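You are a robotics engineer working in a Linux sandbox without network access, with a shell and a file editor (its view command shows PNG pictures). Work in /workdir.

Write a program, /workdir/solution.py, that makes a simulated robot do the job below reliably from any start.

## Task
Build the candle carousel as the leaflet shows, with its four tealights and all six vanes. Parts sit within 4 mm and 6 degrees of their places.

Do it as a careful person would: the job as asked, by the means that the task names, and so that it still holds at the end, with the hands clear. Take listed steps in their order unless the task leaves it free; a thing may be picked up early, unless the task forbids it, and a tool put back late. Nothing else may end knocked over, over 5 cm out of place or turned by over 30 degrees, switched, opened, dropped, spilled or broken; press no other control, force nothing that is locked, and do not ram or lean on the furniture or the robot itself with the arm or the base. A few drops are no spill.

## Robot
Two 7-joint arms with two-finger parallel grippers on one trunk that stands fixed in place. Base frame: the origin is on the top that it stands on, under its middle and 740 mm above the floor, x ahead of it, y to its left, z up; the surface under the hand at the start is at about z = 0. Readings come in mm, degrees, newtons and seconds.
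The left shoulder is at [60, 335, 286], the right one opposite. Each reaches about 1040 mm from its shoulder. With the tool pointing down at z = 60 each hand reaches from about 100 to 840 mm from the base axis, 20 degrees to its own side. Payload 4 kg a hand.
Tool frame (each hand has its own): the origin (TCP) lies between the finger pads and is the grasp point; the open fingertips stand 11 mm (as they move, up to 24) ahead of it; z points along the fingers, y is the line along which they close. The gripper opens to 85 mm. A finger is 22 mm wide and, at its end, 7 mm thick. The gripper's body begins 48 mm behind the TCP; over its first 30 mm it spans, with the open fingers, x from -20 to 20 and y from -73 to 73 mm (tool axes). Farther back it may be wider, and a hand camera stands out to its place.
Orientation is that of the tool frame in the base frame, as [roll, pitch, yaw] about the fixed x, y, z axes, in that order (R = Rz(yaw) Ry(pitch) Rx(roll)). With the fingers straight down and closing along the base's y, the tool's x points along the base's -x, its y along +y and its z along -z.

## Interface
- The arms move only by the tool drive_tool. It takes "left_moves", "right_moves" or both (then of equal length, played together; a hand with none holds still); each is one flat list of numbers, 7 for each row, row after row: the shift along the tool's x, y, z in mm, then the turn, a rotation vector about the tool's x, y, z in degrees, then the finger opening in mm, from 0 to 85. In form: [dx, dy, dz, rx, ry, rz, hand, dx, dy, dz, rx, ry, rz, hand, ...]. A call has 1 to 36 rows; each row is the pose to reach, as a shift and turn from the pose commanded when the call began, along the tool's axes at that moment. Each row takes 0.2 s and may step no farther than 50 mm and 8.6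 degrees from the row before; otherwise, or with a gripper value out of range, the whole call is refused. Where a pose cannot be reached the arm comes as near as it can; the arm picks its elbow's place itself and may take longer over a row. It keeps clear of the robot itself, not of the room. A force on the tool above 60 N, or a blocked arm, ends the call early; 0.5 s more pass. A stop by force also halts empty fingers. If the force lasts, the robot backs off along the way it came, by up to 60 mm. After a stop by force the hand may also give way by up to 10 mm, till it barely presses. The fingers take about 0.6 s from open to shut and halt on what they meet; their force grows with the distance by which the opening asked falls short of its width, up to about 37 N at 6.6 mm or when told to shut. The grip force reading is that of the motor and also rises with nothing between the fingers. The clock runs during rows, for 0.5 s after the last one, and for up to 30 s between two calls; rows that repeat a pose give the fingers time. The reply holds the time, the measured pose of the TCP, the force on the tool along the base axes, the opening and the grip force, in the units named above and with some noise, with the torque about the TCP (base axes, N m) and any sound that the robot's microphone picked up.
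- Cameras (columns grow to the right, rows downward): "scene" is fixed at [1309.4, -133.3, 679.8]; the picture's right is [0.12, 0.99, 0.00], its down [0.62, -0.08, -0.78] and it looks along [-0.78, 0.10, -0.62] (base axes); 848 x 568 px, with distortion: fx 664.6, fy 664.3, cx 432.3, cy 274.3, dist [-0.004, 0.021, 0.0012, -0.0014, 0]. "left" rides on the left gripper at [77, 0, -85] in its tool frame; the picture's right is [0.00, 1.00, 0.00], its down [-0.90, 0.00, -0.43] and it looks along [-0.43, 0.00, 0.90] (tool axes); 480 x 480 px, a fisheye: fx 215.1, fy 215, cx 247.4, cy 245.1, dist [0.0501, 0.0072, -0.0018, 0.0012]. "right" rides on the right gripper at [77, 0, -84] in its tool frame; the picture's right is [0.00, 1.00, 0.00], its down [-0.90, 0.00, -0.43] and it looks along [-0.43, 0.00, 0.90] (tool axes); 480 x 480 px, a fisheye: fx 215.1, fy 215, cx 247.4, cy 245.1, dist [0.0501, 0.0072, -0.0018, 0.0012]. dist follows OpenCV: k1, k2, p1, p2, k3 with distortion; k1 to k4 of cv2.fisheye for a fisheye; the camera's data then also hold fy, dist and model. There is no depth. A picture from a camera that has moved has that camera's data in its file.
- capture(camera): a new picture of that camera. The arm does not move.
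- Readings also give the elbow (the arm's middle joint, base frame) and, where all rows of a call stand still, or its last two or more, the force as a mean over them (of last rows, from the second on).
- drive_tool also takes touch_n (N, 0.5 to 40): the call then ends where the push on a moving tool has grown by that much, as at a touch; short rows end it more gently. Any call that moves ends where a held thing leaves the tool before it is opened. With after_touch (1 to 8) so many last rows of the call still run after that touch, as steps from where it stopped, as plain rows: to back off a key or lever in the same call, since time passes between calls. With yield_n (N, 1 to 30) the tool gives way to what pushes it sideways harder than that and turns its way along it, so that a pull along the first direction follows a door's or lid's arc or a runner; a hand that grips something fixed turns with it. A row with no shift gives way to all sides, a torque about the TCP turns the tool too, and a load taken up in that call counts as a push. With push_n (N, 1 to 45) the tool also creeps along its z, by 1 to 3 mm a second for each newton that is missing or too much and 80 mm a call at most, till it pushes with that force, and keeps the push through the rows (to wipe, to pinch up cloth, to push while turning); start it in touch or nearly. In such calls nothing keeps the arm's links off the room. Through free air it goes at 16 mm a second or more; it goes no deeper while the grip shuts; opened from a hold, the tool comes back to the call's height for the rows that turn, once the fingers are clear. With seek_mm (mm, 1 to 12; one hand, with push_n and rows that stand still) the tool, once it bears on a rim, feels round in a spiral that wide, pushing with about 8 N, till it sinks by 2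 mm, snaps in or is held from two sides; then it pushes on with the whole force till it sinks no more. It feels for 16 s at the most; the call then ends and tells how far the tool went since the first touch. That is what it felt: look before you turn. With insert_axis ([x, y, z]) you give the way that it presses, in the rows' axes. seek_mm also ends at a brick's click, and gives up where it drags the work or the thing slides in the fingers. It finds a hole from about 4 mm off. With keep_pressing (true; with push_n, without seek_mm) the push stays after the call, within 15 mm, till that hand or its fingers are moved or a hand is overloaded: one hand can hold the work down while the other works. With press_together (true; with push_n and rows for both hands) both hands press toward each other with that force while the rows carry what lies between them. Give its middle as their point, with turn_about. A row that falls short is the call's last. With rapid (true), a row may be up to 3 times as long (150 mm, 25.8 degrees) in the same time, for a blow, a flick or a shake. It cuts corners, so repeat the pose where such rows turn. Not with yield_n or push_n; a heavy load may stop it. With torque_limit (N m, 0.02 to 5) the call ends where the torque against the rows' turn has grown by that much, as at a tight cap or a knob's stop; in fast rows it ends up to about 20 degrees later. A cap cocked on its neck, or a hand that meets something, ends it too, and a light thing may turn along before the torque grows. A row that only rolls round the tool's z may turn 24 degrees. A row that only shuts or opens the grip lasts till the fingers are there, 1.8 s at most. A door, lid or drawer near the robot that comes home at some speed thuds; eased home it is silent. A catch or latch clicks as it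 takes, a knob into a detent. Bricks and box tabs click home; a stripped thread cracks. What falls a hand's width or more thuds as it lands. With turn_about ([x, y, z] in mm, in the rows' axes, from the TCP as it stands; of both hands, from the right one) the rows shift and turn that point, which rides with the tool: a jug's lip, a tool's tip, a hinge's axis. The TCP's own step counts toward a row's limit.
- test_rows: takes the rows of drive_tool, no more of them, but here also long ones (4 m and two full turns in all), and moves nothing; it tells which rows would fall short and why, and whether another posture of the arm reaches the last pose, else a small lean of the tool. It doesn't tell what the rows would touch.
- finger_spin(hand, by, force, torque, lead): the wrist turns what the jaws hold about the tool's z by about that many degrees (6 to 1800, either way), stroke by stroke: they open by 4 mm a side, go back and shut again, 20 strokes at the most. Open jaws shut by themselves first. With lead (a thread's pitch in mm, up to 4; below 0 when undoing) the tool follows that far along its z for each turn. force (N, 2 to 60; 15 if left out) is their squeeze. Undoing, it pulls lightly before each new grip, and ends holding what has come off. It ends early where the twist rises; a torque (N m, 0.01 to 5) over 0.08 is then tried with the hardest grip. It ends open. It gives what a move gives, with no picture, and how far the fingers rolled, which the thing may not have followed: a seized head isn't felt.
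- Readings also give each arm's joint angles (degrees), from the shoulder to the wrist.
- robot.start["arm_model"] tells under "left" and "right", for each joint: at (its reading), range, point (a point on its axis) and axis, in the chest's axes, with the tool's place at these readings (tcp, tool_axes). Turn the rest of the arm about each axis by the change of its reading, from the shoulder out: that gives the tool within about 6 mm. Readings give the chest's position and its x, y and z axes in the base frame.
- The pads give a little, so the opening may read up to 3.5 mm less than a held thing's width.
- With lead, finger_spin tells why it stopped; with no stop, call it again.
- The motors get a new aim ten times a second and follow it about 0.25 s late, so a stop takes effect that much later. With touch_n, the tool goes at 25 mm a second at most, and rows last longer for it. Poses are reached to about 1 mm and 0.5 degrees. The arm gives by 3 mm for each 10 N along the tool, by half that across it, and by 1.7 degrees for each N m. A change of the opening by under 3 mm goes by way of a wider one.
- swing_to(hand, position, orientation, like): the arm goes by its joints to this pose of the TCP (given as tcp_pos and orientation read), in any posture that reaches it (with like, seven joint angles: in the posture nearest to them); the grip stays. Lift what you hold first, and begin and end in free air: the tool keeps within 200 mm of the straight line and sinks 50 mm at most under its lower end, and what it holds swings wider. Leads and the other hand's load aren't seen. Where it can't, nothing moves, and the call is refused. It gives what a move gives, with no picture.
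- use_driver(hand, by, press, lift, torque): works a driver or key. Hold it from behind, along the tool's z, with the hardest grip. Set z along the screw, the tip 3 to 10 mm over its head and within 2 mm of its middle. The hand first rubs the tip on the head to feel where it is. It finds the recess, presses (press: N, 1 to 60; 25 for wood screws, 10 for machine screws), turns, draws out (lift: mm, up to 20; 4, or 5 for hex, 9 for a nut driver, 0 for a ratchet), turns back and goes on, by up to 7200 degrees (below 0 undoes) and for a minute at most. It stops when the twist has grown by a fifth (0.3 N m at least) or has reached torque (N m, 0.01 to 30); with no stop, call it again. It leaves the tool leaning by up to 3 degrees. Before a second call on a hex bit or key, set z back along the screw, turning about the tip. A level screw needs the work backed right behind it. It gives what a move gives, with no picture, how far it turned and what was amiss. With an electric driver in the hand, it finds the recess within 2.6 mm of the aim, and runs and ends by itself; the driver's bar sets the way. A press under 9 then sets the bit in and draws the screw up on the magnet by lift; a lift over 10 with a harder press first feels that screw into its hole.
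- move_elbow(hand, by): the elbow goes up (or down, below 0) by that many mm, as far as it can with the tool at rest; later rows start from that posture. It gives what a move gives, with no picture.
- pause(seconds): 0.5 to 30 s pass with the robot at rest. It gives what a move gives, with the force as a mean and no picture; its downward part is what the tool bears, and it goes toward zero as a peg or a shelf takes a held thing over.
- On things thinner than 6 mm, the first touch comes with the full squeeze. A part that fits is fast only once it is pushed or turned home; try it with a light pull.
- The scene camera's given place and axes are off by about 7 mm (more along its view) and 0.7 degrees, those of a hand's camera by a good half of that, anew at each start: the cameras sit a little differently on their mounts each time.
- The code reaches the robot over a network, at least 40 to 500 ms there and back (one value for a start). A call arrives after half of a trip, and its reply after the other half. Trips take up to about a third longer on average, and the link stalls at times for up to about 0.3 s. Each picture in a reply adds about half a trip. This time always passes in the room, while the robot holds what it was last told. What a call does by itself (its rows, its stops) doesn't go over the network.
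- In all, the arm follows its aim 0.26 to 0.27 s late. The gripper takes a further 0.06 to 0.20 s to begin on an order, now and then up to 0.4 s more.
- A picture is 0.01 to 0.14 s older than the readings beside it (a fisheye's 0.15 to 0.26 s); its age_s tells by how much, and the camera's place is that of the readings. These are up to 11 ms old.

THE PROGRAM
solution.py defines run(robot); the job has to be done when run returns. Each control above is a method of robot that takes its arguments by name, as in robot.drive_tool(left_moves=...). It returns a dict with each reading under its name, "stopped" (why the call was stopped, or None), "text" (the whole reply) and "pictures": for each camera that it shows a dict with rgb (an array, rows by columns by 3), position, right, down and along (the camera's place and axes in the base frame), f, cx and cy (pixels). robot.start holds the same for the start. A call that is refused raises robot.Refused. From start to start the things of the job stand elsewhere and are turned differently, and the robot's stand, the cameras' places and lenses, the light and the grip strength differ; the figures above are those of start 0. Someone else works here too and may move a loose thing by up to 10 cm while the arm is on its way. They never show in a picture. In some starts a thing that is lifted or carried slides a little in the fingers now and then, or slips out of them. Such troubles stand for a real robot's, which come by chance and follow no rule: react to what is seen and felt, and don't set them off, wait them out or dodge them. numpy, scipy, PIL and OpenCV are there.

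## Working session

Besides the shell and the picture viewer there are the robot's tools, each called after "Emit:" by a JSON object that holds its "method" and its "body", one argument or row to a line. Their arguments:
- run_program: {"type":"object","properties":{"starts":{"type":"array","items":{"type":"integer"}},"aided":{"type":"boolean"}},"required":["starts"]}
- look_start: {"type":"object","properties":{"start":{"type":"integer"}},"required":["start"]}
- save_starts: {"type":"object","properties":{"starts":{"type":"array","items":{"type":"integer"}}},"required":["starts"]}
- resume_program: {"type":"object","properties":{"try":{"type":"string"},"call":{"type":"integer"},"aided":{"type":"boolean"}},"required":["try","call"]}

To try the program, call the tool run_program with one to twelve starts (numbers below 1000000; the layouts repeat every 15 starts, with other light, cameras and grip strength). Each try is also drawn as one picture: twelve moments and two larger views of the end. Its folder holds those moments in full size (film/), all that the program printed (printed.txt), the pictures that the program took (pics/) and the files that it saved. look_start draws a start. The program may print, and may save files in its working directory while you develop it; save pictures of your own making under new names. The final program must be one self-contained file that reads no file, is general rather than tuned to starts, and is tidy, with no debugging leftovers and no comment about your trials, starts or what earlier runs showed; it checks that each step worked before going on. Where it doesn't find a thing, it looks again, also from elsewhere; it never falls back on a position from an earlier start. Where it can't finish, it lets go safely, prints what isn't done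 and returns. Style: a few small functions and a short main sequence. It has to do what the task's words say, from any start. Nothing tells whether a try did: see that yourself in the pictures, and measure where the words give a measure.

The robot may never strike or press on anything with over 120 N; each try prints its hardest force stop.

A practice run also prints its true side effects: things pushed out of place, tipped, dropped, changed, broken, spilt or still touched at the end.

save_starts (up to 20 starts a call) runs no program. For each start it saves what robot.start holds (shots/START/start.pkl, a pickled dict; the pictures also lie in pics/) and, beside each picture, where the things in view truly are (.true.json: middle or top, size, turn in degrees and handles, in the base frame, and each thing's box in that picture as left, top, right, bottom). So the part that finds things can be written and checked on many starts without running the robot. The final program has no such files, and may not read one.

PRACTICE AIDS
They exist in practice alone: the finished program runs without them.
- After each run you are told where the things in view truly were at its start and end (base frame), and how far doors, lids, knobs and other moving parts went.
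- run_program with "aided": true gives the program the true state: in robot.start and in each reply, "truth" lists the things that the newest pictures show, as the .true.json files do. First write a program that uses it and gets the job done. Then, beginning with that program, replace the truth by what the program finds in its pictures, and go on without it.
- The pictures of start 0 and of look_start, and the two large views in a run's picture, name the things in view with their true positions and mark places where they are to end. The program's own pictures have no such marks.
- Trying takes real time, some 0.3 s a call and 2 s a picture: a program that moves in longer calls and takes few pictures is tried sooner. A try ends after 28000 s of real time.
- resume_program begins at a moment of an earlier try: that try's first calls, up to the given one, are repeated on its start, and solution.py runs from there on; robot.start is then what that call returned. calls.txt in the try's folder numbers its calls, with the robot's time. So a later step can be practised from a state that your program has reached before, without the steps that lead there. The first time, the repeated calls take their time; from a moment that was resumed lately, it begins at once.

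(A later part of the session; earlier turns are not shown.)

```bash
cd /workdir; cat > explib.py <<'EOF'
import numpy as np, time, pickle, cv2
from scipy.spatial.transform import Rotation as Rot

def down(yaw, pitch=0.0):
    """tool pointing down; camera looks toward heading yaw; pitch leans fingers back toward the camera side"""
    return (Rot.from_euler('z', yaw, degrees=True) * Rot.from_euler('y', pitch, degrees=True) * Rot.from_euler('xyz', [180, 0, 180], degrees=True)).as_matrix()

class Arm:
    def __init__(s, st, name):
        s.st, s.name = st, name
        s.grip = min(85., st['r'][name + '_grip_width'])
    @property
    def p(s): return np.array(s.st['r'][s.name + '_tcp_pos'], float)
    @property
    def R(s): return Rot.from_euler('xyz', s.st['r'][s.name + '_orientation'], degrees=True).as_matrix()
    def rows(s, p, R, step=40, grip=None):
        d = s.R.T @ (np.array(p, float) - s.p)
        w = Rot.from_matrix(s.R.T @ R).as_rotvec(degrees=True)
        n = int(max(1, np.ceil(np.linalg.norm(d) / step), np.ceil(np.linalg.norm(w) / 8)))
        out = []
        for i in range(1, n + 1):
            out += list(d * i / n) + list(w * i / n) + [s.grip]
        return [float(x) for x in out]
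    def go(s, p=None, R=None, step=40, grip=None, hold=0, **kw):
        if grip is not None: s.grip = grip
        rows = s.rows(s.p if p is None else p, s.R if R is None else R, step)
        rows += rows[-7:] * hold
        t = time.time()
        r = s.st['robot'].drive_tool(**{s.name + '_moves': rows}, **kw)
        s.st['r'] = r
        print(s.name, 't', r['t'], 'p', s.p, 'o', r[s.name + '_orientation'], 'F', r[s.name + '_contact_force'], 'T', r[s.name + '_wrist_torque'], 'w', r[s.name + '_grip_width'], r[s.name + '_grasp_force'], 'stop', r['stopped'], 'pics', list(r.get('pictures', {})), 'real %.1f' % (time.time() - t))
        return r
    def shot(s, tag, cam=None):
        cam = cam or s.name
        r = s.st['robot'].capture(camera=cam)
        pic = dict(r['pictures'][cam])
        pic['tcp'] = s.p; pic['R'] = s.R; pic['truth'] = r.get('truth')
        pickle.dump(pic, open(tag + '.pkl', 'wb'))
        cv2.imwrite('my_' + tag + '.png', pic['rgb'][..., ::-1])
        return r
    def view(s, target, yaw, dist, pitch=0.0, tag=None):
        R = down(yaw, pitch)
        cam = np.array(target, float) - dist * (R @ [-0.43, 0, 0.903])
        s.go(cam - R @ [77, 0, -85], R, hold=1)
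        if tag: return s.shot(tag)

def things(r, name):
    return [t for t in r['truth'] if t['name'] == 'carousel ' + name]
EOF
cat explib.py > solution.py; cat >> solution.py <<'EOF'

def run(robot):
    st = {'robot': robot, 'r': robot.start}
    L, R = Arm(st, 'left'), Arm(st, 'right')
    print(robot.start['truth'])
    T = robot.start
    if isinstance(T['truth'], dict): T = {'truth': T['truth']['things']}
    c = lambda n, i=0: np.array(things(T, n)[i]['centre'])
    r = L.go(L.p + [0, 0, 60])
    print(r['text']); print(r.keys())
    r = L.view(c('base'), -30, 220, 0, 'base_a')
    print(r['text']); print(r.keys())
    L.view(c('bridge'), -30, 170, 0, 'bridge_a')
    L.view(c('hub') + [0, 0, 5], -30, 200, 0, 'hub_a')
    L.view(c('hub') + [0, 0, 5], 0, 170, 20, 'hub_b')
    L.go(L.p + [0, 0, 200])
    L.view([190, 185, 100], 0, 280, 0, 'posts_a')
    L.go([400, 350, 350], down(0))
    R.view(c('vane', 2), -36, 250, 0, 'vane_a')
    R.view(c('vane', 2) + [-20, 15, 0], -36, 160, 0, 'vane_b')
    R.view(c('vane', 0) + [-20, 15, 0], 54, 170, 0, 'vane_c')
    R.go(R.p + [0, 0, 100])
    R.view(c('vane', 5) + [-20, 15, 0], 54, 170, -25, 'vane_d')
    R.go(R.p + [0, 0, 100])
    R.view(c('tealight', 1), -36, 170, 0, 'tea_a')
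    R.go([600, -200, 300], down(-36))
    R.view([350, -170, 130], -126, 260, -25, 'leaf_a')
EOF
```

```text
(no output)
```

Emit:
{"method": "run_program", "body": {
  "starts": [0],
  "aided": true
}}

```text
start 0: the program ran to its end; ended at 42 s after 28 calls; force stops 0; side effects: none; picture: runs/002_start0/film.png
truly, at the start (base frame, mm): carousel base middle [489.0, 20.0, 21.0], turned 144.0 degrees; carousel vane middle [827.0, -200.0, 22.0], turned -36.0 degrees; carousel vane middle [800.0, -238.0, 22.0], turned -36.0 degrees; carousel vane middle [773.0, -275.0, 22.0], turned -36.0 degrees; carousel vane middle [747.0, -312.0, 22.0], turned -36.0 degrees; carousel vane middle [720.0, -350.0, 22.0], turned -36.0 degrees; carousel vane middle [693.0, -387.0, 22.0], turned -36.0 degrees; carousel tealight middle [731.0, -143.0, 17.0], turned 144.0 degrees; carousel tealight middle [690.0, -200.0, 17.0], turned 144.0 degrees; carousel tealight middle [649.0, -257.0, 17.0], turned 144.0 degrees; carousel tealight middle [608.0, -314.0, 17.0], turned 144.0 degrees; carousel post middle [147.0, 175.0, 81.0], turned 150.0 degrees; carousel post middle [185.0, 240.0, 81.0], turned 150.0 degrees; carousel spindle middle [228.0, 134.0, 96.0], turned 150.0 degrees; carousel bridge middle [369.0, 220.0, 27.0], turned -120.0 degrees; carousel hub middle [290.0, 283.0, 32.0], turned 150.0 degrees
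truly, at the end (base frame, mm): carousel base middle [489.0, 20.0, 21.0], turned 144.0 degrees; carousel vane middle [827.0, -200.0, 22.0], turned -36.0 degrees; carousel vane middle [800.0, -238.0, 22.0], turned -36.0 degrees; carousel vane middle [773.0, -275.0, 22.0], turned -36.0 degrees; carousel vane middle [747.0, -312.0, 22.0], turned -36.0 degrees; carousel vane middle [720.0, -350.0, 22.0], turned -36.0 degrees; carousel vane middle [693.0, -387.0, 22.0], turned -36.0 degrees; carousel tealight middle [731.0, -143.0, 17.0], turned 144.0 degrees; carousel tealight middle [690.0, -200.0, 17.0], turned 144.0 degrees; carousel tealight middle [649.0, -257.0, 17.0], turned 144.0 degrees; carousel tealight middle [608.0, -314.0, 17.0], turned 144.0 degrees; carousel post middle [147.0, 175.0, 81.0], turned 150.0 degrees; carousel post middle [185.0, 240.0, 81.0], turned 150.0 degrees; carousel spindle middle [228.0, 134.0, 96.0], turned 150.0 degrees; carousel bridge middle [369.0, 220.0, 27.0], turned -120.0 degrees; carousel hub middle [290.0, 283.0, 32.0], turned 150.0 degrees
ht_contact_force', 'right_wrist_torque', 'right_grip_width', 'right_grasp_force', 'right_joint angles', 'right_elbow', "left joints allow a turn about the tool's z of", 'chest position', 'chest axes', 'truth', 'pictures'])
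left t 3.3 p [475.6  33.6 133.2] o [179.9, -0.3, 150.0] F [-0.1, 0.5, 0.0] T [0.02, 0.0, 0.01] w 85.1 0.0 stop None pics [] real 1.4
taken
dict_keys(['stopped', 'text', 'taken', 'truth', 'pictures'])
left t 5.7 p [371.2 215.2  94.3] o [-179.9, 0.1, 150.0] F [-0.2, 0.8, -0.1] T [0.02, 0.02, 0.0] w 85.1 0.1 stop None pics [] real 1.9
left t 7.7 p [280.6 288.2 130.5] o [-180.0, 0.1, 150.0] F [-0.5, -0.1, 0.9] T [0.0, 0.0, 0.0] w 85.1 0.0 stop None pics [] real 2.2
left t 9.9 p [318.  284.2 102.6] o [179.9, -20.1, -179.8] F [0.7, -0.5, 0.7] T [-0.02, -0.02, 0.01] w 85.1 0.0 stop None pics [] real 2.2
left t 12.1 p [319.4 282.1 301.6] o [179.9, -19.8, -179.9] F [-0.7, 0.2, 0.2] T [-0.01, 0.06, 0.0] w 85.1 0.0 stop None pics [] real 1.7
left t 14.2 p [145.  184.  269.3] o [-179.9, -0.2, 179.9] F [1.1, -0.8, 0.1] T [-0.03, 0.01, 0.01] w 85.1 0.0 stop None pics [] real 3.5
left t 18.7 p [399.1 352.  348.7] o [-179.9, -0.3, 179.9] F [-0.3, 0.2, -0.5] T [0.04, -0.02, 0.0] w 85.1 0.2 stop None pics [] real 4.8
right t 21.6 p [ 748.6 -255.6  164.3] o [-179.9, 0.0, 144.1] F [-0.5, 0.0, 0.8] T [-0.03, 0.01, -0.01] w 85.2 0.1 stop None pics [] real 4.4
right t 23.4 p [ 759.9 -264.4   81. ] o [-179.9, 0.0, 144.1] F [0.1, -0.5, -0.1] T [0.01, -0.01, 0.01] w 85.2 0.1 stop None pics [] real 1.8
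right t 26.7 p [ 781.3 -227.6   84.3] o [179.9, 0.4, -174.8] F [0.4, 0.4, -0.7] T [0.01, 0.01, 0.01] w 85.2 0.1 stop None pics [] real 3.4
right t 28.4 p [ 779.6 -227.1  105.4] o [179.9, 0.6, -174.8] F [-0.2, 0.2, -0.3] T [-0.01, 0.02, -0.01] w 85.2 0.1 stop None pics [] real 2.0
right t 31.8 p [ 710.3 -322.4   94.6] o [177.2, 14.7, -147.7] F [-0.1, 0.0, 0.1] T [0.02, -0.04, 0.0] w 85.2 0.1 stop None pics [] real 3.6
right t 32.9 p [ 710.4 -323.9  108.4] o [177.2, 14.7, -147.7] F [-1.2, -0.4, 0.1] T [-0.01, -0.02, -0.02] w 85.2 0.2 stop None pics [] real 1.7
right t 35.6 p [ 690.  -200.5   86.8] o [-179.8, -0.2, 143.8] F [-0.3, -0.3, -0.8] T [0.02, 0.0, 0.0] w 85.2 0.1 stop None pics [] real 2.4
right t 38.0 p [ 598.  -202.3  302.6] o [179.9, 0.1, 143.9] F [0.1, -0.3, 0.0] T [0.01, 0.01, -0.02] w 85.2 0.0 stop None pics [] real 1.9
right t 41.3 p [407.3 -92.5 248. ] o [179.8, 25.1, 54.1] F [0.1, 0.0, 0.4] T [0.01, -0.01, -0.01] w 85.2 0.1 stop None pics [] real 5.1
```

```bash
cd /workdir; ls runs/*/ runs/*/pics | head -80; head -c 4500 runs/002_start0/printed.txt | tail -c 1800; cat runs/002_start0/calls.txt | cut -c1-150 | head -5
```

```text
runs/002_start0/:
base_a.pkl
bridge_a.pkl
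calls.txt
film
film.png
hub_a.pkl
hub_b.pkl
leaf_a.pkl
my_base_a.png
my_bridge_a.png
my_hub_a.png
my_hub_b.png
my_leaf_a.png
my_posts_a.png
my_tea_a.png
my_vane_a.png
my_vane_b.png
my_vane_c.png
my_vane_d.png
pics
posts_a.pkl
printed.txt
solution.py
tea_a.pkl
vane_a.pkl
vane_b.pkl
vane_c.pkl
vane_d.pkl

runs/002_start0/pics:
000_left.json
000_left.png
000_right.json
000_right.png
000_scene.json
000_scene.png
003_left.json
003_left.png
006_left.json
006_left.png
008_left.json
008_left.png
010_left.json
010_left.png
014_left.json
014_left.png
018_right.json
018_right.png
020_right.json
020_right.png
023_right.json
023_right.png
026_right.json
026_right.png
030_right.json
030_right.png
034_right.json
034_right.png
42.5, 687.2]
right_tcp_pos: [466.2, -279.0, 323.3]
right_orientation: [-180.0, 0.0, 180.0]
right_contact_force: [0.6, -0.4, -0.2]
right_wrist_torque: [-0.02, 0.02, 0.0]
right_grip_width: 85.2
right_grasp_force: 0.1
right_joint angles: [-32.0, 22.6, -57.0, 86.0, 19.0, 81.7, 154.2]
right_elbow: [186.7, -421.3, 676.0]
left joints allow a turn about the tool's z of: [80.0, -340.0]
chest position: [-0.1, -0.1, 285.8]
chest axes: [[1.0, 0.0, 0.0], [0.0, 1.0, 0.0], [0.0, 0.0, 1.0]]
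dict_keys(['stopped', 'text', 't', 'left_tcp_pos', 'left_orientation', 'left_contact_force', 'left_wrist_torque', 'left_grip_width', 'left_grasp_force', 'left_joint angles', 'left_elbow', 'right_tcp_pos', 'right_orientation', 'right_contact_force', 'right_wrist_torque', 'right_grip_width', 'right_grasp_force', 'right_joint angles', 'right_elbow', "left joints allow a turn about the tool's z of", 'chest position', 'chest axes', 'truth', 'pictures'])
left t 3.3 p [475.6  33.6 133.2] o [179.9, -0.3, 150.0] F [-0.1, 0.5, 0.0] T [0.02, 0.0, 0.01] w 85.1 0.0 stop None pics [] real 1.4
taken
dict_keys(['stopped', 'text', 'taken', 'truth', 'pictures'])
left t 5.7 p [371.2 215.2  94.3] o [-179.9, 0.1, 150.0] F [-0.2, 0.8, -0.1] T [0.02, 0.02, 0.0] w 85.1 0.1 stop None pics [] real 1.9
left t 7.7 p [280.6 288.2 130.5] o [-180.0, 0.1, 150.0] F [-0.5, -0.1, 0.9] T [0.0, 0.0, 0.0] w 85.1 0.0 stop None pics [] real 2.2
left t 9.9 p [318.  284.2 102.6] o [179.9, -20.1, -179.8] F [0.7, -0.5, 0.7] T [-0.02, -0.02, 0.01] w 85.1 0.0 stop None pics [] real 2.2
left t 12.1 p [319.4 282.1 301.6] o [179.9, -19.8, -179.9] F [-0.7, 0.2, 0.2] T [-0.01, 0.06, 0.0] w 85.1 0.0 stop None pics [] real 1.7
left t 14.2 p [145.  184.  269.3] o [-179.9, -0.2, 179.9] F [1.1, -0.8, 0.1] T [-0.03, 0.01, 0.01] w 85.1 0.0 stop None pics [1 1.0 s drive_tool
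2 3.3 s drive_tool
3 3.5 s capture
4 5.7 s drive_tool
5 5.8 s capture
```

```bash
cd /workdir; cat > mont.py <<'EOF'
import sys,cv2,numpy as np
def mont(files,out,cols=3,scale=1.0,crop=None):
    ims=[]
    for f in files:
        im=cv2.imread(f) if isinstance(f,str) else f
        if crop: im=im[crop[1]:crop[3],crop[0]:crop[2]]
        ims.append(cv2.resize(im,None,fx=scale,fy=scale,interpolation=cv2.INTER_CUBIC if scale>1 else cv2.INTER_AREA))
    h=max(i.shape[0] for i in ims);w=max(i.shape[1] for i in ims)
    ims=[cv2.copyMakeBorder(i,0,h-i.shape[0],0,w-i.shape[1],0) for i in ims]
    while len(ims)%cols: ims.append(ims[0]*0)
    cv2.imwrite(out,np.vstack([np.hstack(ims[i:i+cols]) for i in range(0,len(ims),cols)]))
if __name__=='__main__':
    crop=None if sys.argv[4]=='-' else [int(x) for x in sys.argv[4].split(',')]
    mont(sys.argv[5:],sys.argv[1],int(sys.argv[2]),float(sys.argv[3]),crop)
EOF
d=runs/002_start0; python3 mont.py v/a.png 2 2.4 90,80,410,380 $d/my_{base_a,bridge_a,hub_a,hub_b}.png;  python3 mont.py v/b.png 2 2.4 90,80,410,380 $d/my_vane_{a,b,c,d}.png; python3 mont.py v/c.png 1 3 0,40,480,400 $d/my_leaf_a.png;  python3 mont.py v/d.png 2 2.4 90,80,410,380 $d/my_{posts_a,tea_a}.png
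```

```text
(no output)
```

View /workdir/v/a.png

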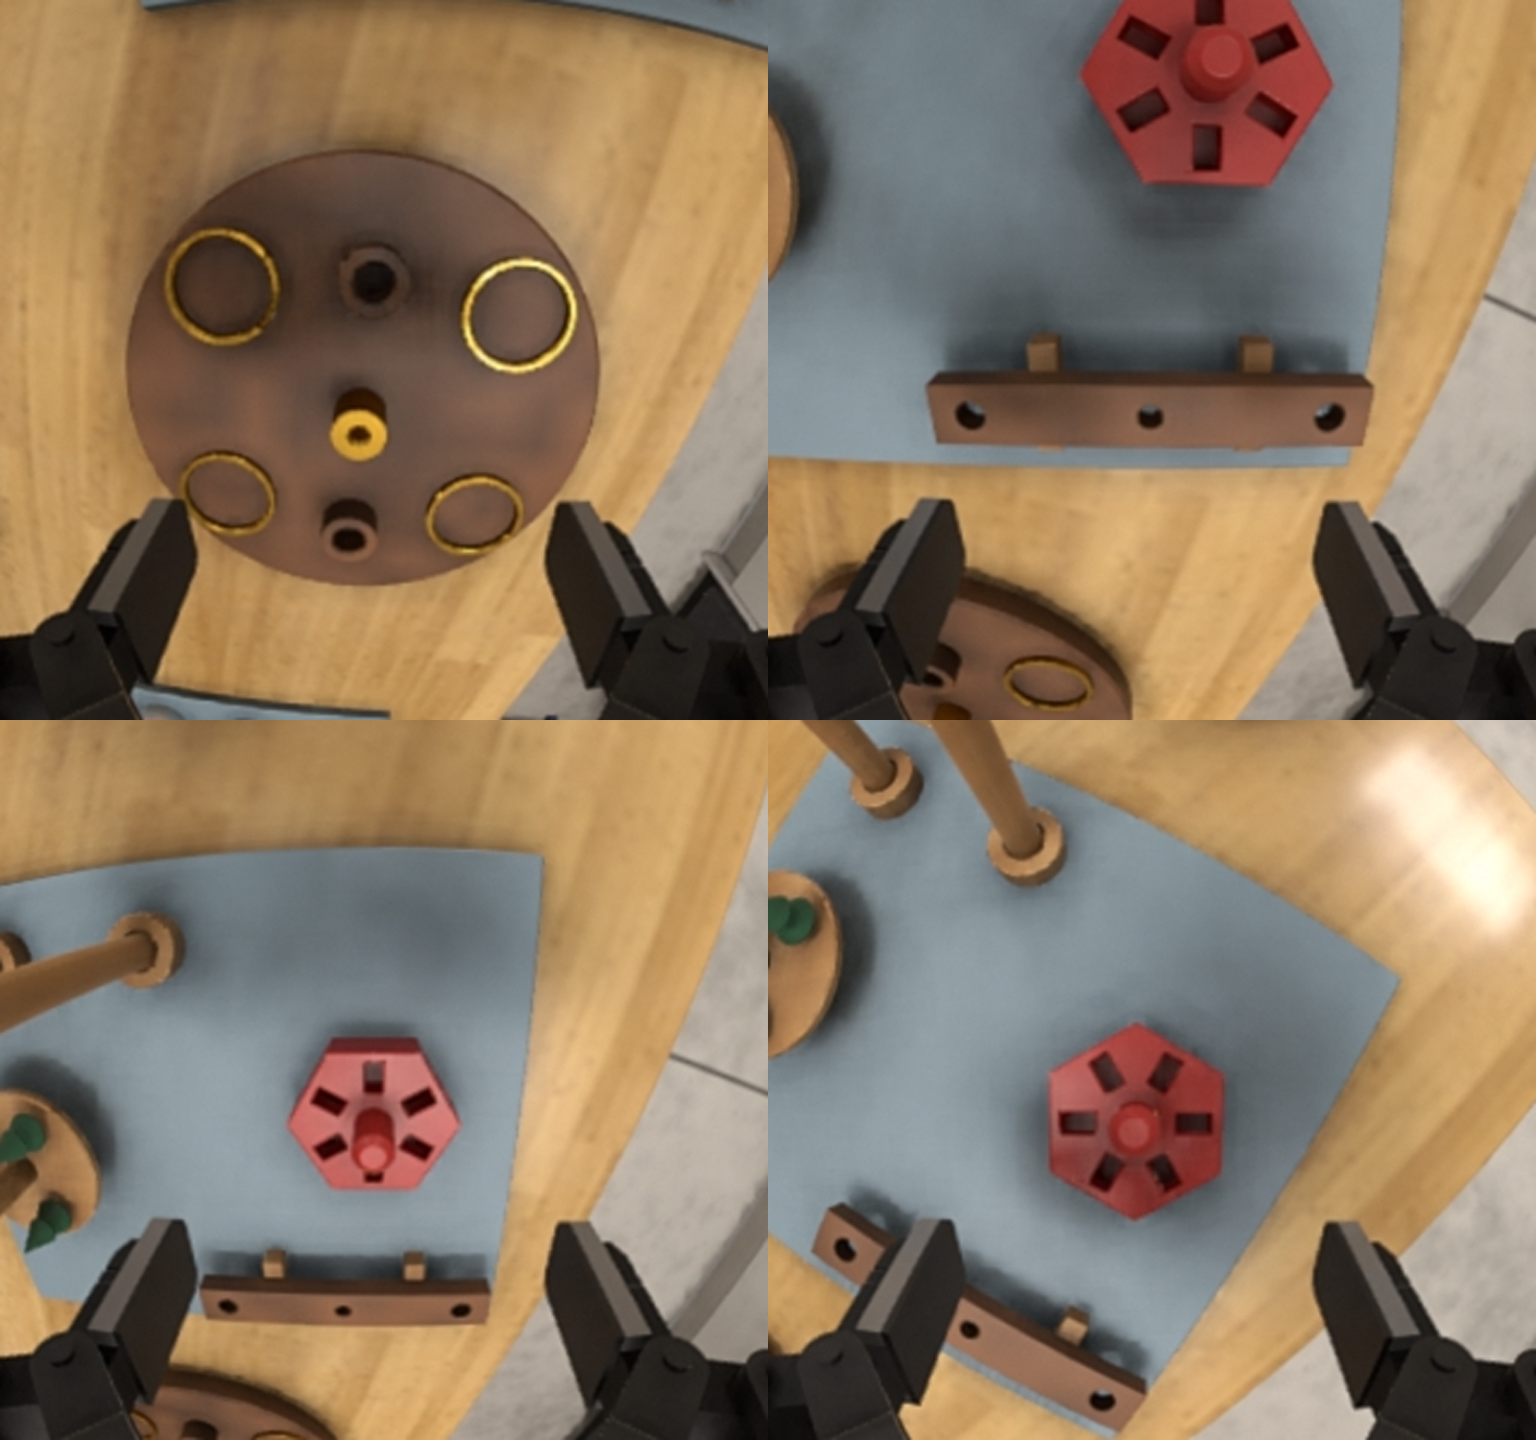

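View /workdir/v/b.png

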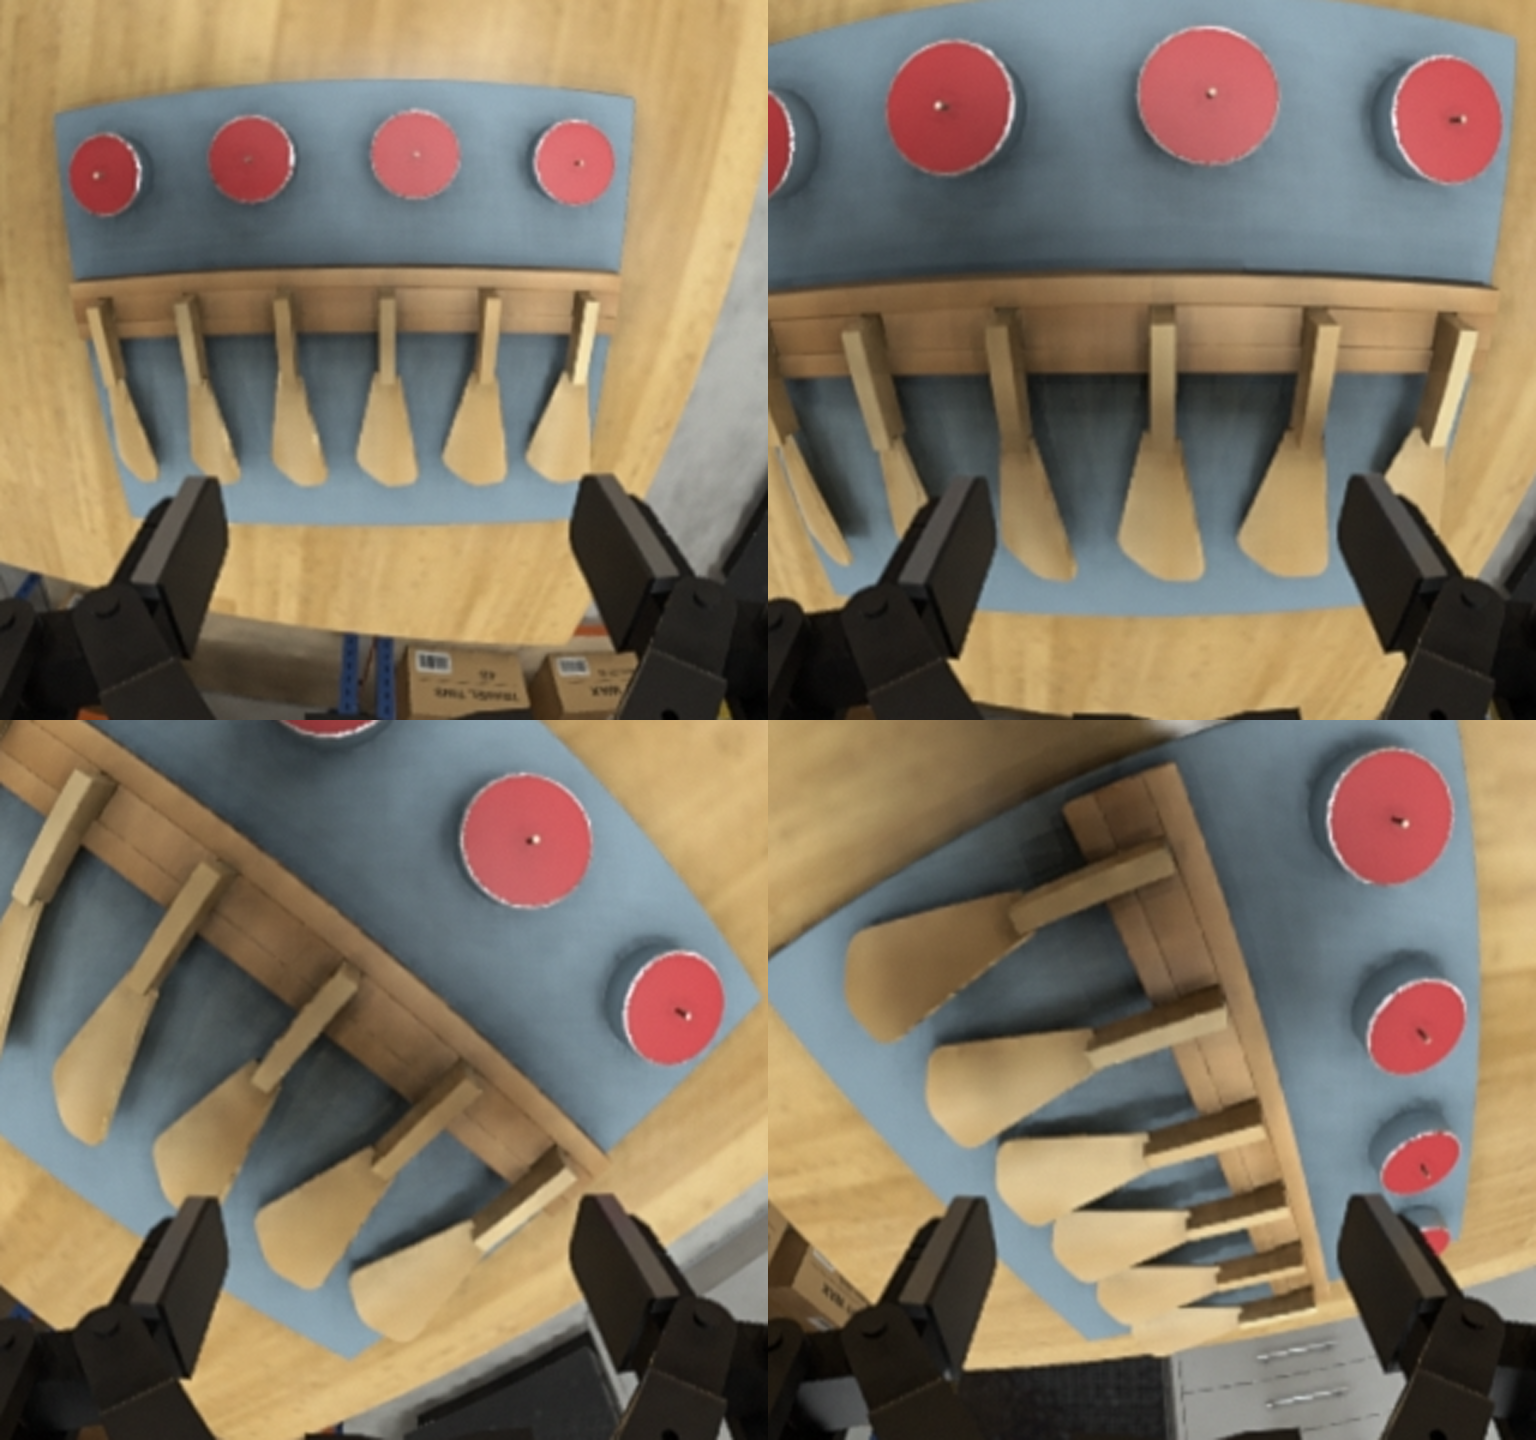

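View /workdir/v/c.png

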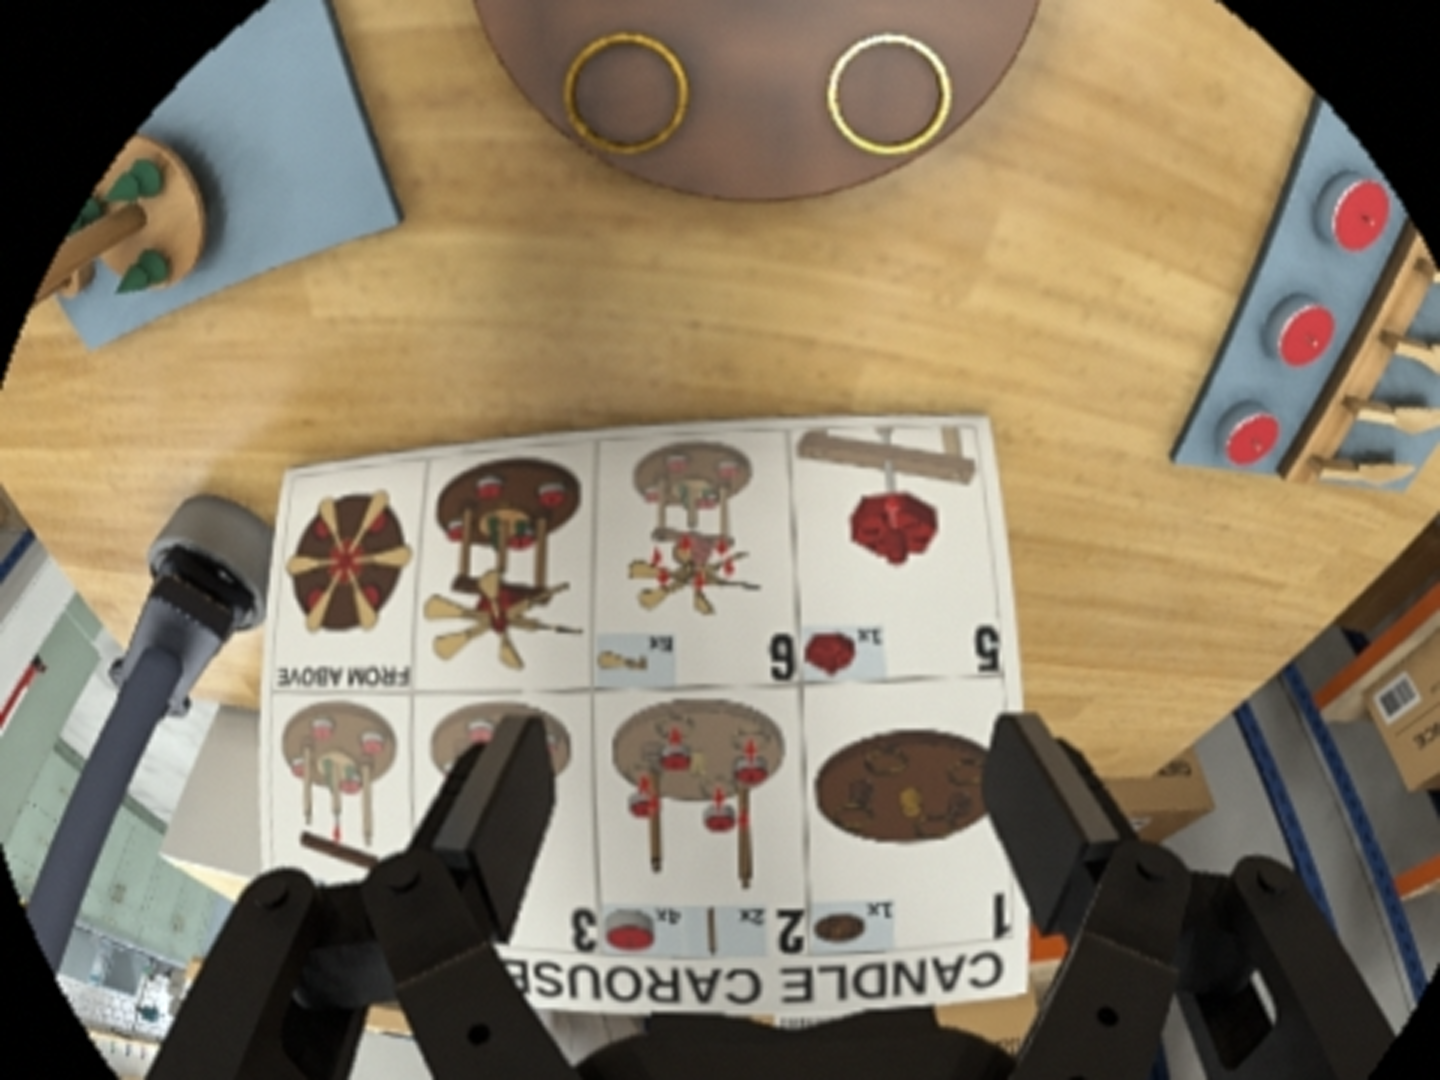

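View /workdir/v/d.png

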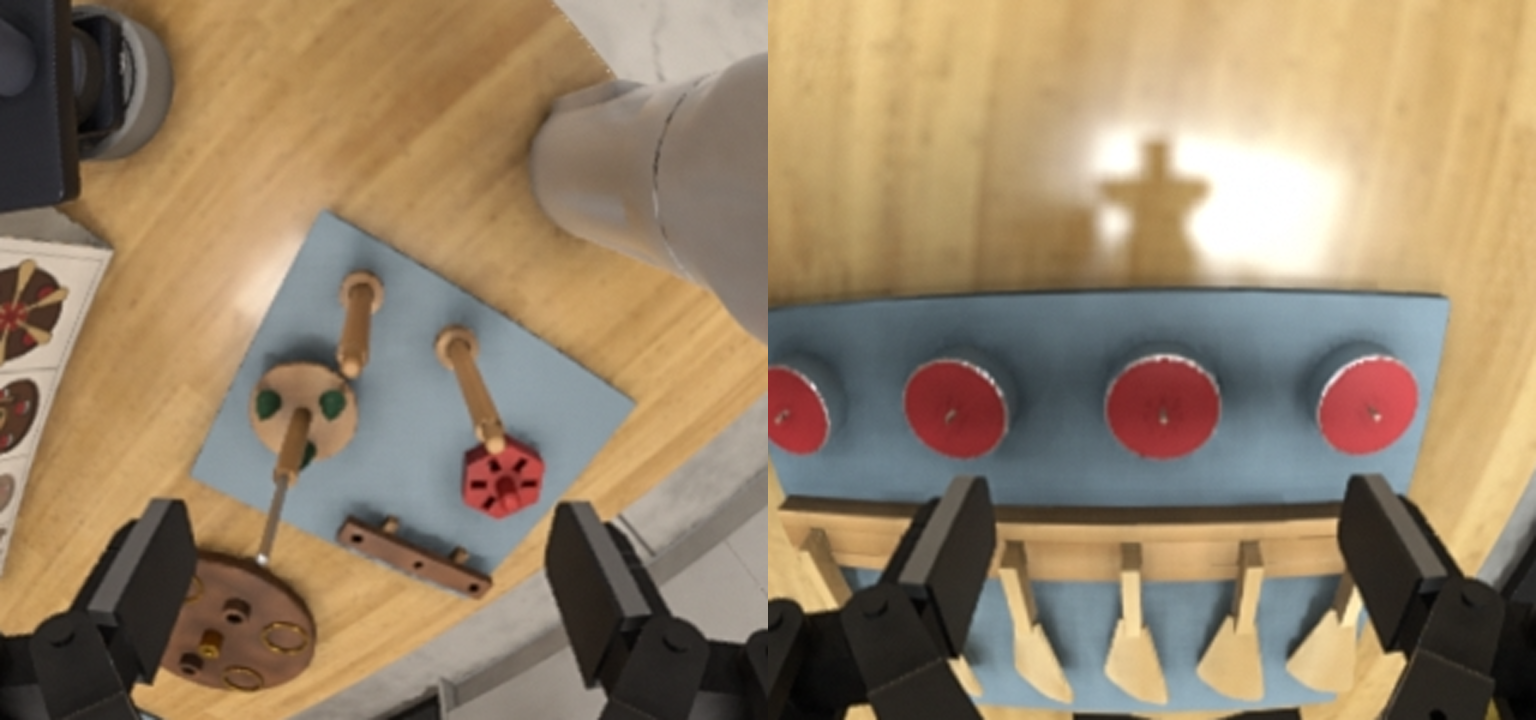

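```bash
cd /workdir; cat > explib.py <<'EOF'
import numpy as np, time, pickle, cv2
from scipy.spatial.transform import Rotation as Rot

def down(yaw, pitch=0.0, roll=0.0):
    return (Rot.from_euler('ZYX', [yaw, pitch, roll], degrees=True) * Rot.from_euler('xyz', [180, 0, 180], degrees=True)).as_matrix()

class Arm:
    def __init__(s, st, name, yaw=None):
        s.st, s.name = st, name
        s.grip = min(85., st['r'][name + '_grip_width'])
        s.ang = Rot.from_matrix(s.R @ down(0).T).as_euler('ZYX', degrees=True)
        if yaw is not None: s.ang[0] += 360 * round((yaw - s.ang[0]) / 360)
    @property
    def p(s): return np.array(s.st['r'][s.name + '_tcp_pos'], float)
    @property
    def R(s): return Rot.from_euler('xyz', s.st['r'][s.name + '_orientation'], degrees=True).as_matrix()
    def go(s, p=None, yaw=None, pitch=None, roll=None, step=40, grip=None, hold=0, **kw):
        if grip is not None: s.grip = grip
        p0 = s.p; p = p0 if p is None else np.array(p, float)
        a0 = s.ang.copy(); a = np.array([a0[i] if v is None else v for i, v in enumerate((yaw, pitch, roll))], float)
        n = int(max(1, np.ceil(np.linalg.norm(p - p0) / step), np.ceil(np.linalg.norm(a - a0) / 7.5)))
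        way = [(p0 + (p - p0) * i / n, down(*(a0 + (a - a0) * i / n))) for i in range(1, n + 1)]
        way += way[-1:] * hold
        for k in range(0, len(way), 22):
            rows = []
            for q, R in way[k:k + 22]:
                rows += list(s.R.T @ (q - s.p)) + list(Rot.from_matrix(s.R.T @ R).as_rotvec(degrees=True)) + [s.grip]
            r = s.st['robot'].drive_tool(**{s.name + '_moves': [float(x) for x in rows]}, **kw)
            s.st['r'] = r
        s.ang = a
        print(s.name[0], 't', r['t'], 'p', s.p, 'err', np.round(s.p - p, 1), np.round(Rot.from_matrix(s.R @ down(*a).T).as_rotvec(degrees=True), 1), 'F', r[s.name + '_contact_force'], 'T', r[s.name + '_wrist_torque'], 'w', r[s.name + '_grip_width'], r[s.name + '_grasp_force'], 'j7', r[s.name + '_joint angles'][6], 'stop', r['stopped'], {k: v for k, v in r.items() if 'sound' in k or 'heard' in k} or '')
        return r
    def shot(s, tag, cam=None):
        cam = cam or s.name
        r = s.st['robot'].capture(camera=cam)
        pic = dict(r['pictures'][cam])
        pic['tcp'] = s.p; pic['R'] = s.R; pic['truth'] = r.get('truth'); pic['hand'] = cam
        pic['read'] = {k: v for k, v in s.st['r'].items() if k not in ('pictures', 'text', 'truth')}
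        pickle.dump(pic, open(tag + '.pkl', 'wb'))
        cv2.imwrite('my_' + tag + '.png', pic['rgb'][..., ::-1])
        return r
    def view(s, target, yaw, dist, pitch=0.0, tag=None, roll=0):
        R = down(yaw, pitch, roll)
        cam = np.array(target, float) - dist * (R @ [-0.43, 0, 0.903])
        s.go(cam - R @ [77, 0, -85], yaw, pitch, roll, hold=1)
        if tag: return s.shot(tag)

def things(r, name):
    return [t for t in r['truth'] if t['name'] == 'carousel ' + name]
def show(r, *names):
    for n in names:
        print('   TRUE', n, [(t['centre'], t['yaw'], t['tilt'], t['foot_top_z']) for t in things(r, n)])
EOF
cat explib.py > solution.py; cat >> solution.py <<'EOF'

def run(robot):
    st = {'robot': robot, 'r': robot.start}
    L, R = Arm(st, 'left'), Arm(st, 'right')
    T = robot.start
    c = lambda n, i=0: np.array(things(T, n)[i]['centre'])
    yw = lambda n, i=0: things(T, n)[i]['yaw']
    B = c('base')
    R.go([650, -350, 330])
    for i, (y, d, p) in enumerate([(-30, 200, 0), (-30, 190, 25), (40, 230, 10), (100, 200, 0), (150, 190, 25), (210, 230, 10), (210, 300, 25)]):
        L.view(B, y, d, p, 'calL%d' % i)
    L.go([350, 300, 330], 0, 0)
    for i, (y, d, p) in enumerate([(-30, 200, 0), (-30, 190, 25), (-90, 230, 10), (-150, 200, 0), (-210, 190, 25), (-270, 230, 10), (-210, 300, 25)]):
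        R.view(B, y, d, p, 'calR%d' % i)
    R.go([650, -200, 300], -220, 0)
    R.view(B + [0, 0, 20], -220, 200, -35, 'base_side')
    S = B + [0, 0, 130]
    R.view(S, -220, 170, -60)
    def showpart(tag, dz):
        L.go([L.p[0], L.p[1], 300], hold=1)
        L.shot(tag + '_own')
        L.go([S[0], S[1], 300], 50)
        L.go(S + [0, 0, dz], 50, hold=1)
        show(R.shot(tag + '_side'), tag)
    def grab(p, z, yaw, op=40):
        L.go([p[0], p[1], 300], yaw, grip=op)
        L.go([p[0], p[1], z + 30], hold=1)
        L.go([p[0], p[1], z], step=15, hold=1)
        L.go(grip=0, hold=2)
        L.go([p[0], p[1], z + 40], step=10)
    def back(p, z, yaw):
        L.go([L.p[0], L.p[1], 300])
        L.go([p[0], p[1], 300], yaw)
        L.go([p[0], p[1], z + 30], hold=1)
        L.go([p[0], p[1], z + 30], hold=1)
        L.go([p[0], p[1], z - 1], touch_n=5)
        L.go(grip=40, hold=2)
        L.go([p[0], p[1], 300])
    grab(c('post', 1), 125, -30); showpart('post', 45); back(c('post', 1), 125, -30)
    grab(c('hub'), 46, -30); showpart('hub', 20)
    L.go(pitch=0, roll=-50, hold=1); R.shot('hub_under'); L.go(roll=50, hold=1); R.shot('hub_under2'); L.go(roll=0)
    back(c('hub'), 46, -30)
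    grab(c('bridge'), 34, 60); showpart('bridge', 10); back(c('bridge'), 34, 60)
    grab(c('spindle'), 150, -30); showpart('spindle', 60); back(c('spindle'), 150, -30)
    L.go([350, 300, 330], 0, 0)
    R.go([650, -200, 300], -220, 0)
    v = c('vane', 2); a = np.radians(yw('vane', 2)); v = v - 30 * np.array([np.cos(a), np.sin(a), 0])
    R.go([v[0], v[1], 120], yw('vane', 2), grip=26)
    R.go([v[0], v[1], 70], hold=1); R.shot('vane_pre')
    R.go([v[0], v[1], 45], step=10, hold=1); R.shot('vane_pre2')
    R.go(grip=0, hold=2); R.shot('vane_grip')
    R.go([v[0], v[1], 90], step=10, hold=1); R.shot('vane_own')
    R.go([v[0], v[1], 200])
    L.view(S, -40, 120, -60)
    R.go(S + [0, 0, 15], -130, hold=1); show(L.shot('vane_side'), 'vane')
    R.go(S + [0, 0, 15], -40, hold=1); L.shot('vane_end')
    R.go(S + [0, 0, 15], 0, hold=1); L.shot('vane_end2')
EOF
```

```text
(no output)
```

Emit:
{"method": "run_program", "body": {
  "starts": [0],
  "aided": true
}}

```text
start 0: the program crashed; ended at 109 s after 67 calls; force stops 0; side effects: spin hub is still touched; picture: runs/003_start0/film.png
truly, at the start (base frame, mm): carousel base middle [489.0, 20.0, 21.0], turned 144.0 degrees; carousel vane middle [827.0, -200.0, 22.0], turned -36.0 degrees; carousel vane middle [800.0, -238.0, 22.0], turned -36.0 degrees; carousel vane middle [773.0, -275.0, 22.0], turned -36.0 degrees; carousel vane middle [747.0, -312.0, 22.0], turned -36.0 degrees; carousel vane middle [720.0, -350.0, 22.0], turned -36.0 degrees; carousel vane middle [693.0, -387.0, 22.0], turned -36.0 degrees; carousel tealight middle [731.0, -143.0, 17.0], turned 144.0 degrees; carousel tealight middle [690.0, -200.0, 17.0], turned 144.0 degrees; carousel tealight middle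 [649.0, -257.0, 17.0], turned 144.0 degrees; carousel tealight middle [608.0, -314.0, 17.0], turned 144.0 degrees; carousel post middle [147.0, 175.0, 81.0], turned 150.0 degrees; carousel post middle [185.0, 240.0, 81.0], turned 150.0 degrees; carousel spindle middle [228.0, 134.0, 96.0], turned 150.0 degrees; carousel bridge middle [369.0, 220.0, 27.0], turned -120.0 degrees; carousel hub middle [290.0, 283.0, 32.0], turned 150.0 degrees
truly, at the end (base frame, mm): carousel base middle [489.0, 20.0, 21.0], turned 144.0 degrees; carousel vane middle [827.0, -200.0, 22.0], turned -36.0 degrees; carousel vane middle [800.0, -238.0, 22.0], turned -36.0 degrees; carousel vane middle [773.0, -275.0, 22.0], turned -36.0 degrees; carousel vane middle [747.0, -312.0, 22.0], turned -36.0 degrees; carousel vane middle [720.0, -350.0, 22.0], turned -36.0 degrees; carousel vane middle [693.0, -387.0, 22.0], turned -36.0 degrees; carousel tealight middle [731.0, -143.0, 17.0], turned 144.0 degrees; carousel tealight middle [690.0, -200.0, 17.0], turned 144.0 degrees; carousel tealight middle [649.0, -257.0, 17.0], turned 144.0 degrees; carousel tealight middle [608.0, -314.0, 17.0], turned 144.0 degrees; carousel post middle [147.0, 175.0, 81.0], turned 150.0 degrees; carousel post middle [124.0, 305.0, 11.0], turned -88.0 degrees; carousel spindle middle [228.0, 134.0, 96.0], turned 150.0 degrees; carousel bridge middle [369.0, 220.0, 27.0], turned -120.0 degrees; carousel hub middle [480.0, 27.0, 154.0], turned -130.0 degrees
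240.3 300. ] err [-1.3  0.3  0. ] [ 0.1 -0.3 -0.1] F [0.8, -0.1, -0.1] T [-0.01, 0.02, -0.01] w 40.8 0.1 j7 164.4 stop None 
l t 82.5 p [291.1 284.9 300.4] err [1.1 1.9 0.4] [0.  0.2 0.3] F [0.9, -0.1, -0.2] T [0.04, -0.01, 0.01] w 40.8 0.0 j7 175.3 stop None 
l t 84.7 p [292.2 280.   73.1] err [ 2.2 -3.  -2.9] [ 0.  -0.1  0. ] F [-0.3, 0.4, 0.5] T [0.0, 0.03, 0.0] w 40.8 0.1 j7 135.3 stop None 
l t 87.9 p [289.7 284.3  52. ] err [-0.3  1.3  6. ] [0.1 0.3 0.3] F [-0.9, 0.7, 15.0] T [-0.06, -0.04, 0.03] w 38.4 2.8 j7 174.0 stop None 
l t 89.8 p [291.2 284.1  53.8] err [ 1.5 -0.2  1.8] [-0.  0.  0.] F [-0.9, 1.4, 21.2] T [-0.19, 0.18, 0.04] w 16.3 32.6 j7 174.0 stop None 
l t 91.3 p [286.  281.3  80.8] err [-4.  -1.7 -5.2] [-0.   0.  -0.4] F [-0.3, -0.7, -0.3] T [-0.01, 0.0, 0.02] w 16.3 32.8 j7 176.5 stop None 
l t 94.1 p [284.2 283.2 301.5] err [-1.8  1.9  1.5] [-0.3 -0.2 -0. ] F [-0.6, 0.2, -0.5] T [0.03, 0.01, -0.01] w 16.3 32.5 j7 155.9 stop None 
l t 97.9 p [490.3  21.3 299.5] err [ 1.3  1.3 -0.5] [0.1 0.1 0. ] F [0.1, 0.4, -0.6] T [-0.01, 0.02, 0.02] w 16.3 33.0 j7 121.5 stop None 
l t 99.6 p [490.2  19.6 169.5] err [ 1.2 -0.4 -1.5] [-0.1  0.1 -0.1] F [-1.5, -0.5, -0.3] T [0.01, -0.02, 0.0] w 16.3 33.3 j7 127.9 stop None 
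   TRUE hub [([490.0, 20.0, 148.0], -130.0, 0, [124.0, 171.0])]
l t 104.9 p [489.4  18.8 169.2] err [-0.8 -0.8 -0.3] [ 0.1 -0.1  0.1] F [0.0, -1.0, -1.0] T [-0.02, 0.03, -0.01] w 16.3 32.9 j7 92.9 stop None 
l t 108.8 p [488.8  19.3 172.3] err [-0.6  0.5  3.1] [-11.8 -14.    0.1] F [-1.7, 1.3, 3.3] T [-0.47, -0.46, 0.05] w 16.3 33.6 j7 94.3 stop None 
Traceback (most recent call last):
  File "solution.py", line 93, in run
    L.go(pitch=0, roll=-50, hold=1); R.shot('hub_under'); L.go(roll=50, hold=1); R.shot('hub_under2'); L.go(roll=0)
                                                                                                       ~~~~^^^^^^^^
  File "solution.py", line 28, in go
    r = s.st['robot'].drive_tool(**{s.name + '_moves': [float(x) for x in rows]}, **kw)
Refused: row 1 steps farther than a row can; nothing moved
```

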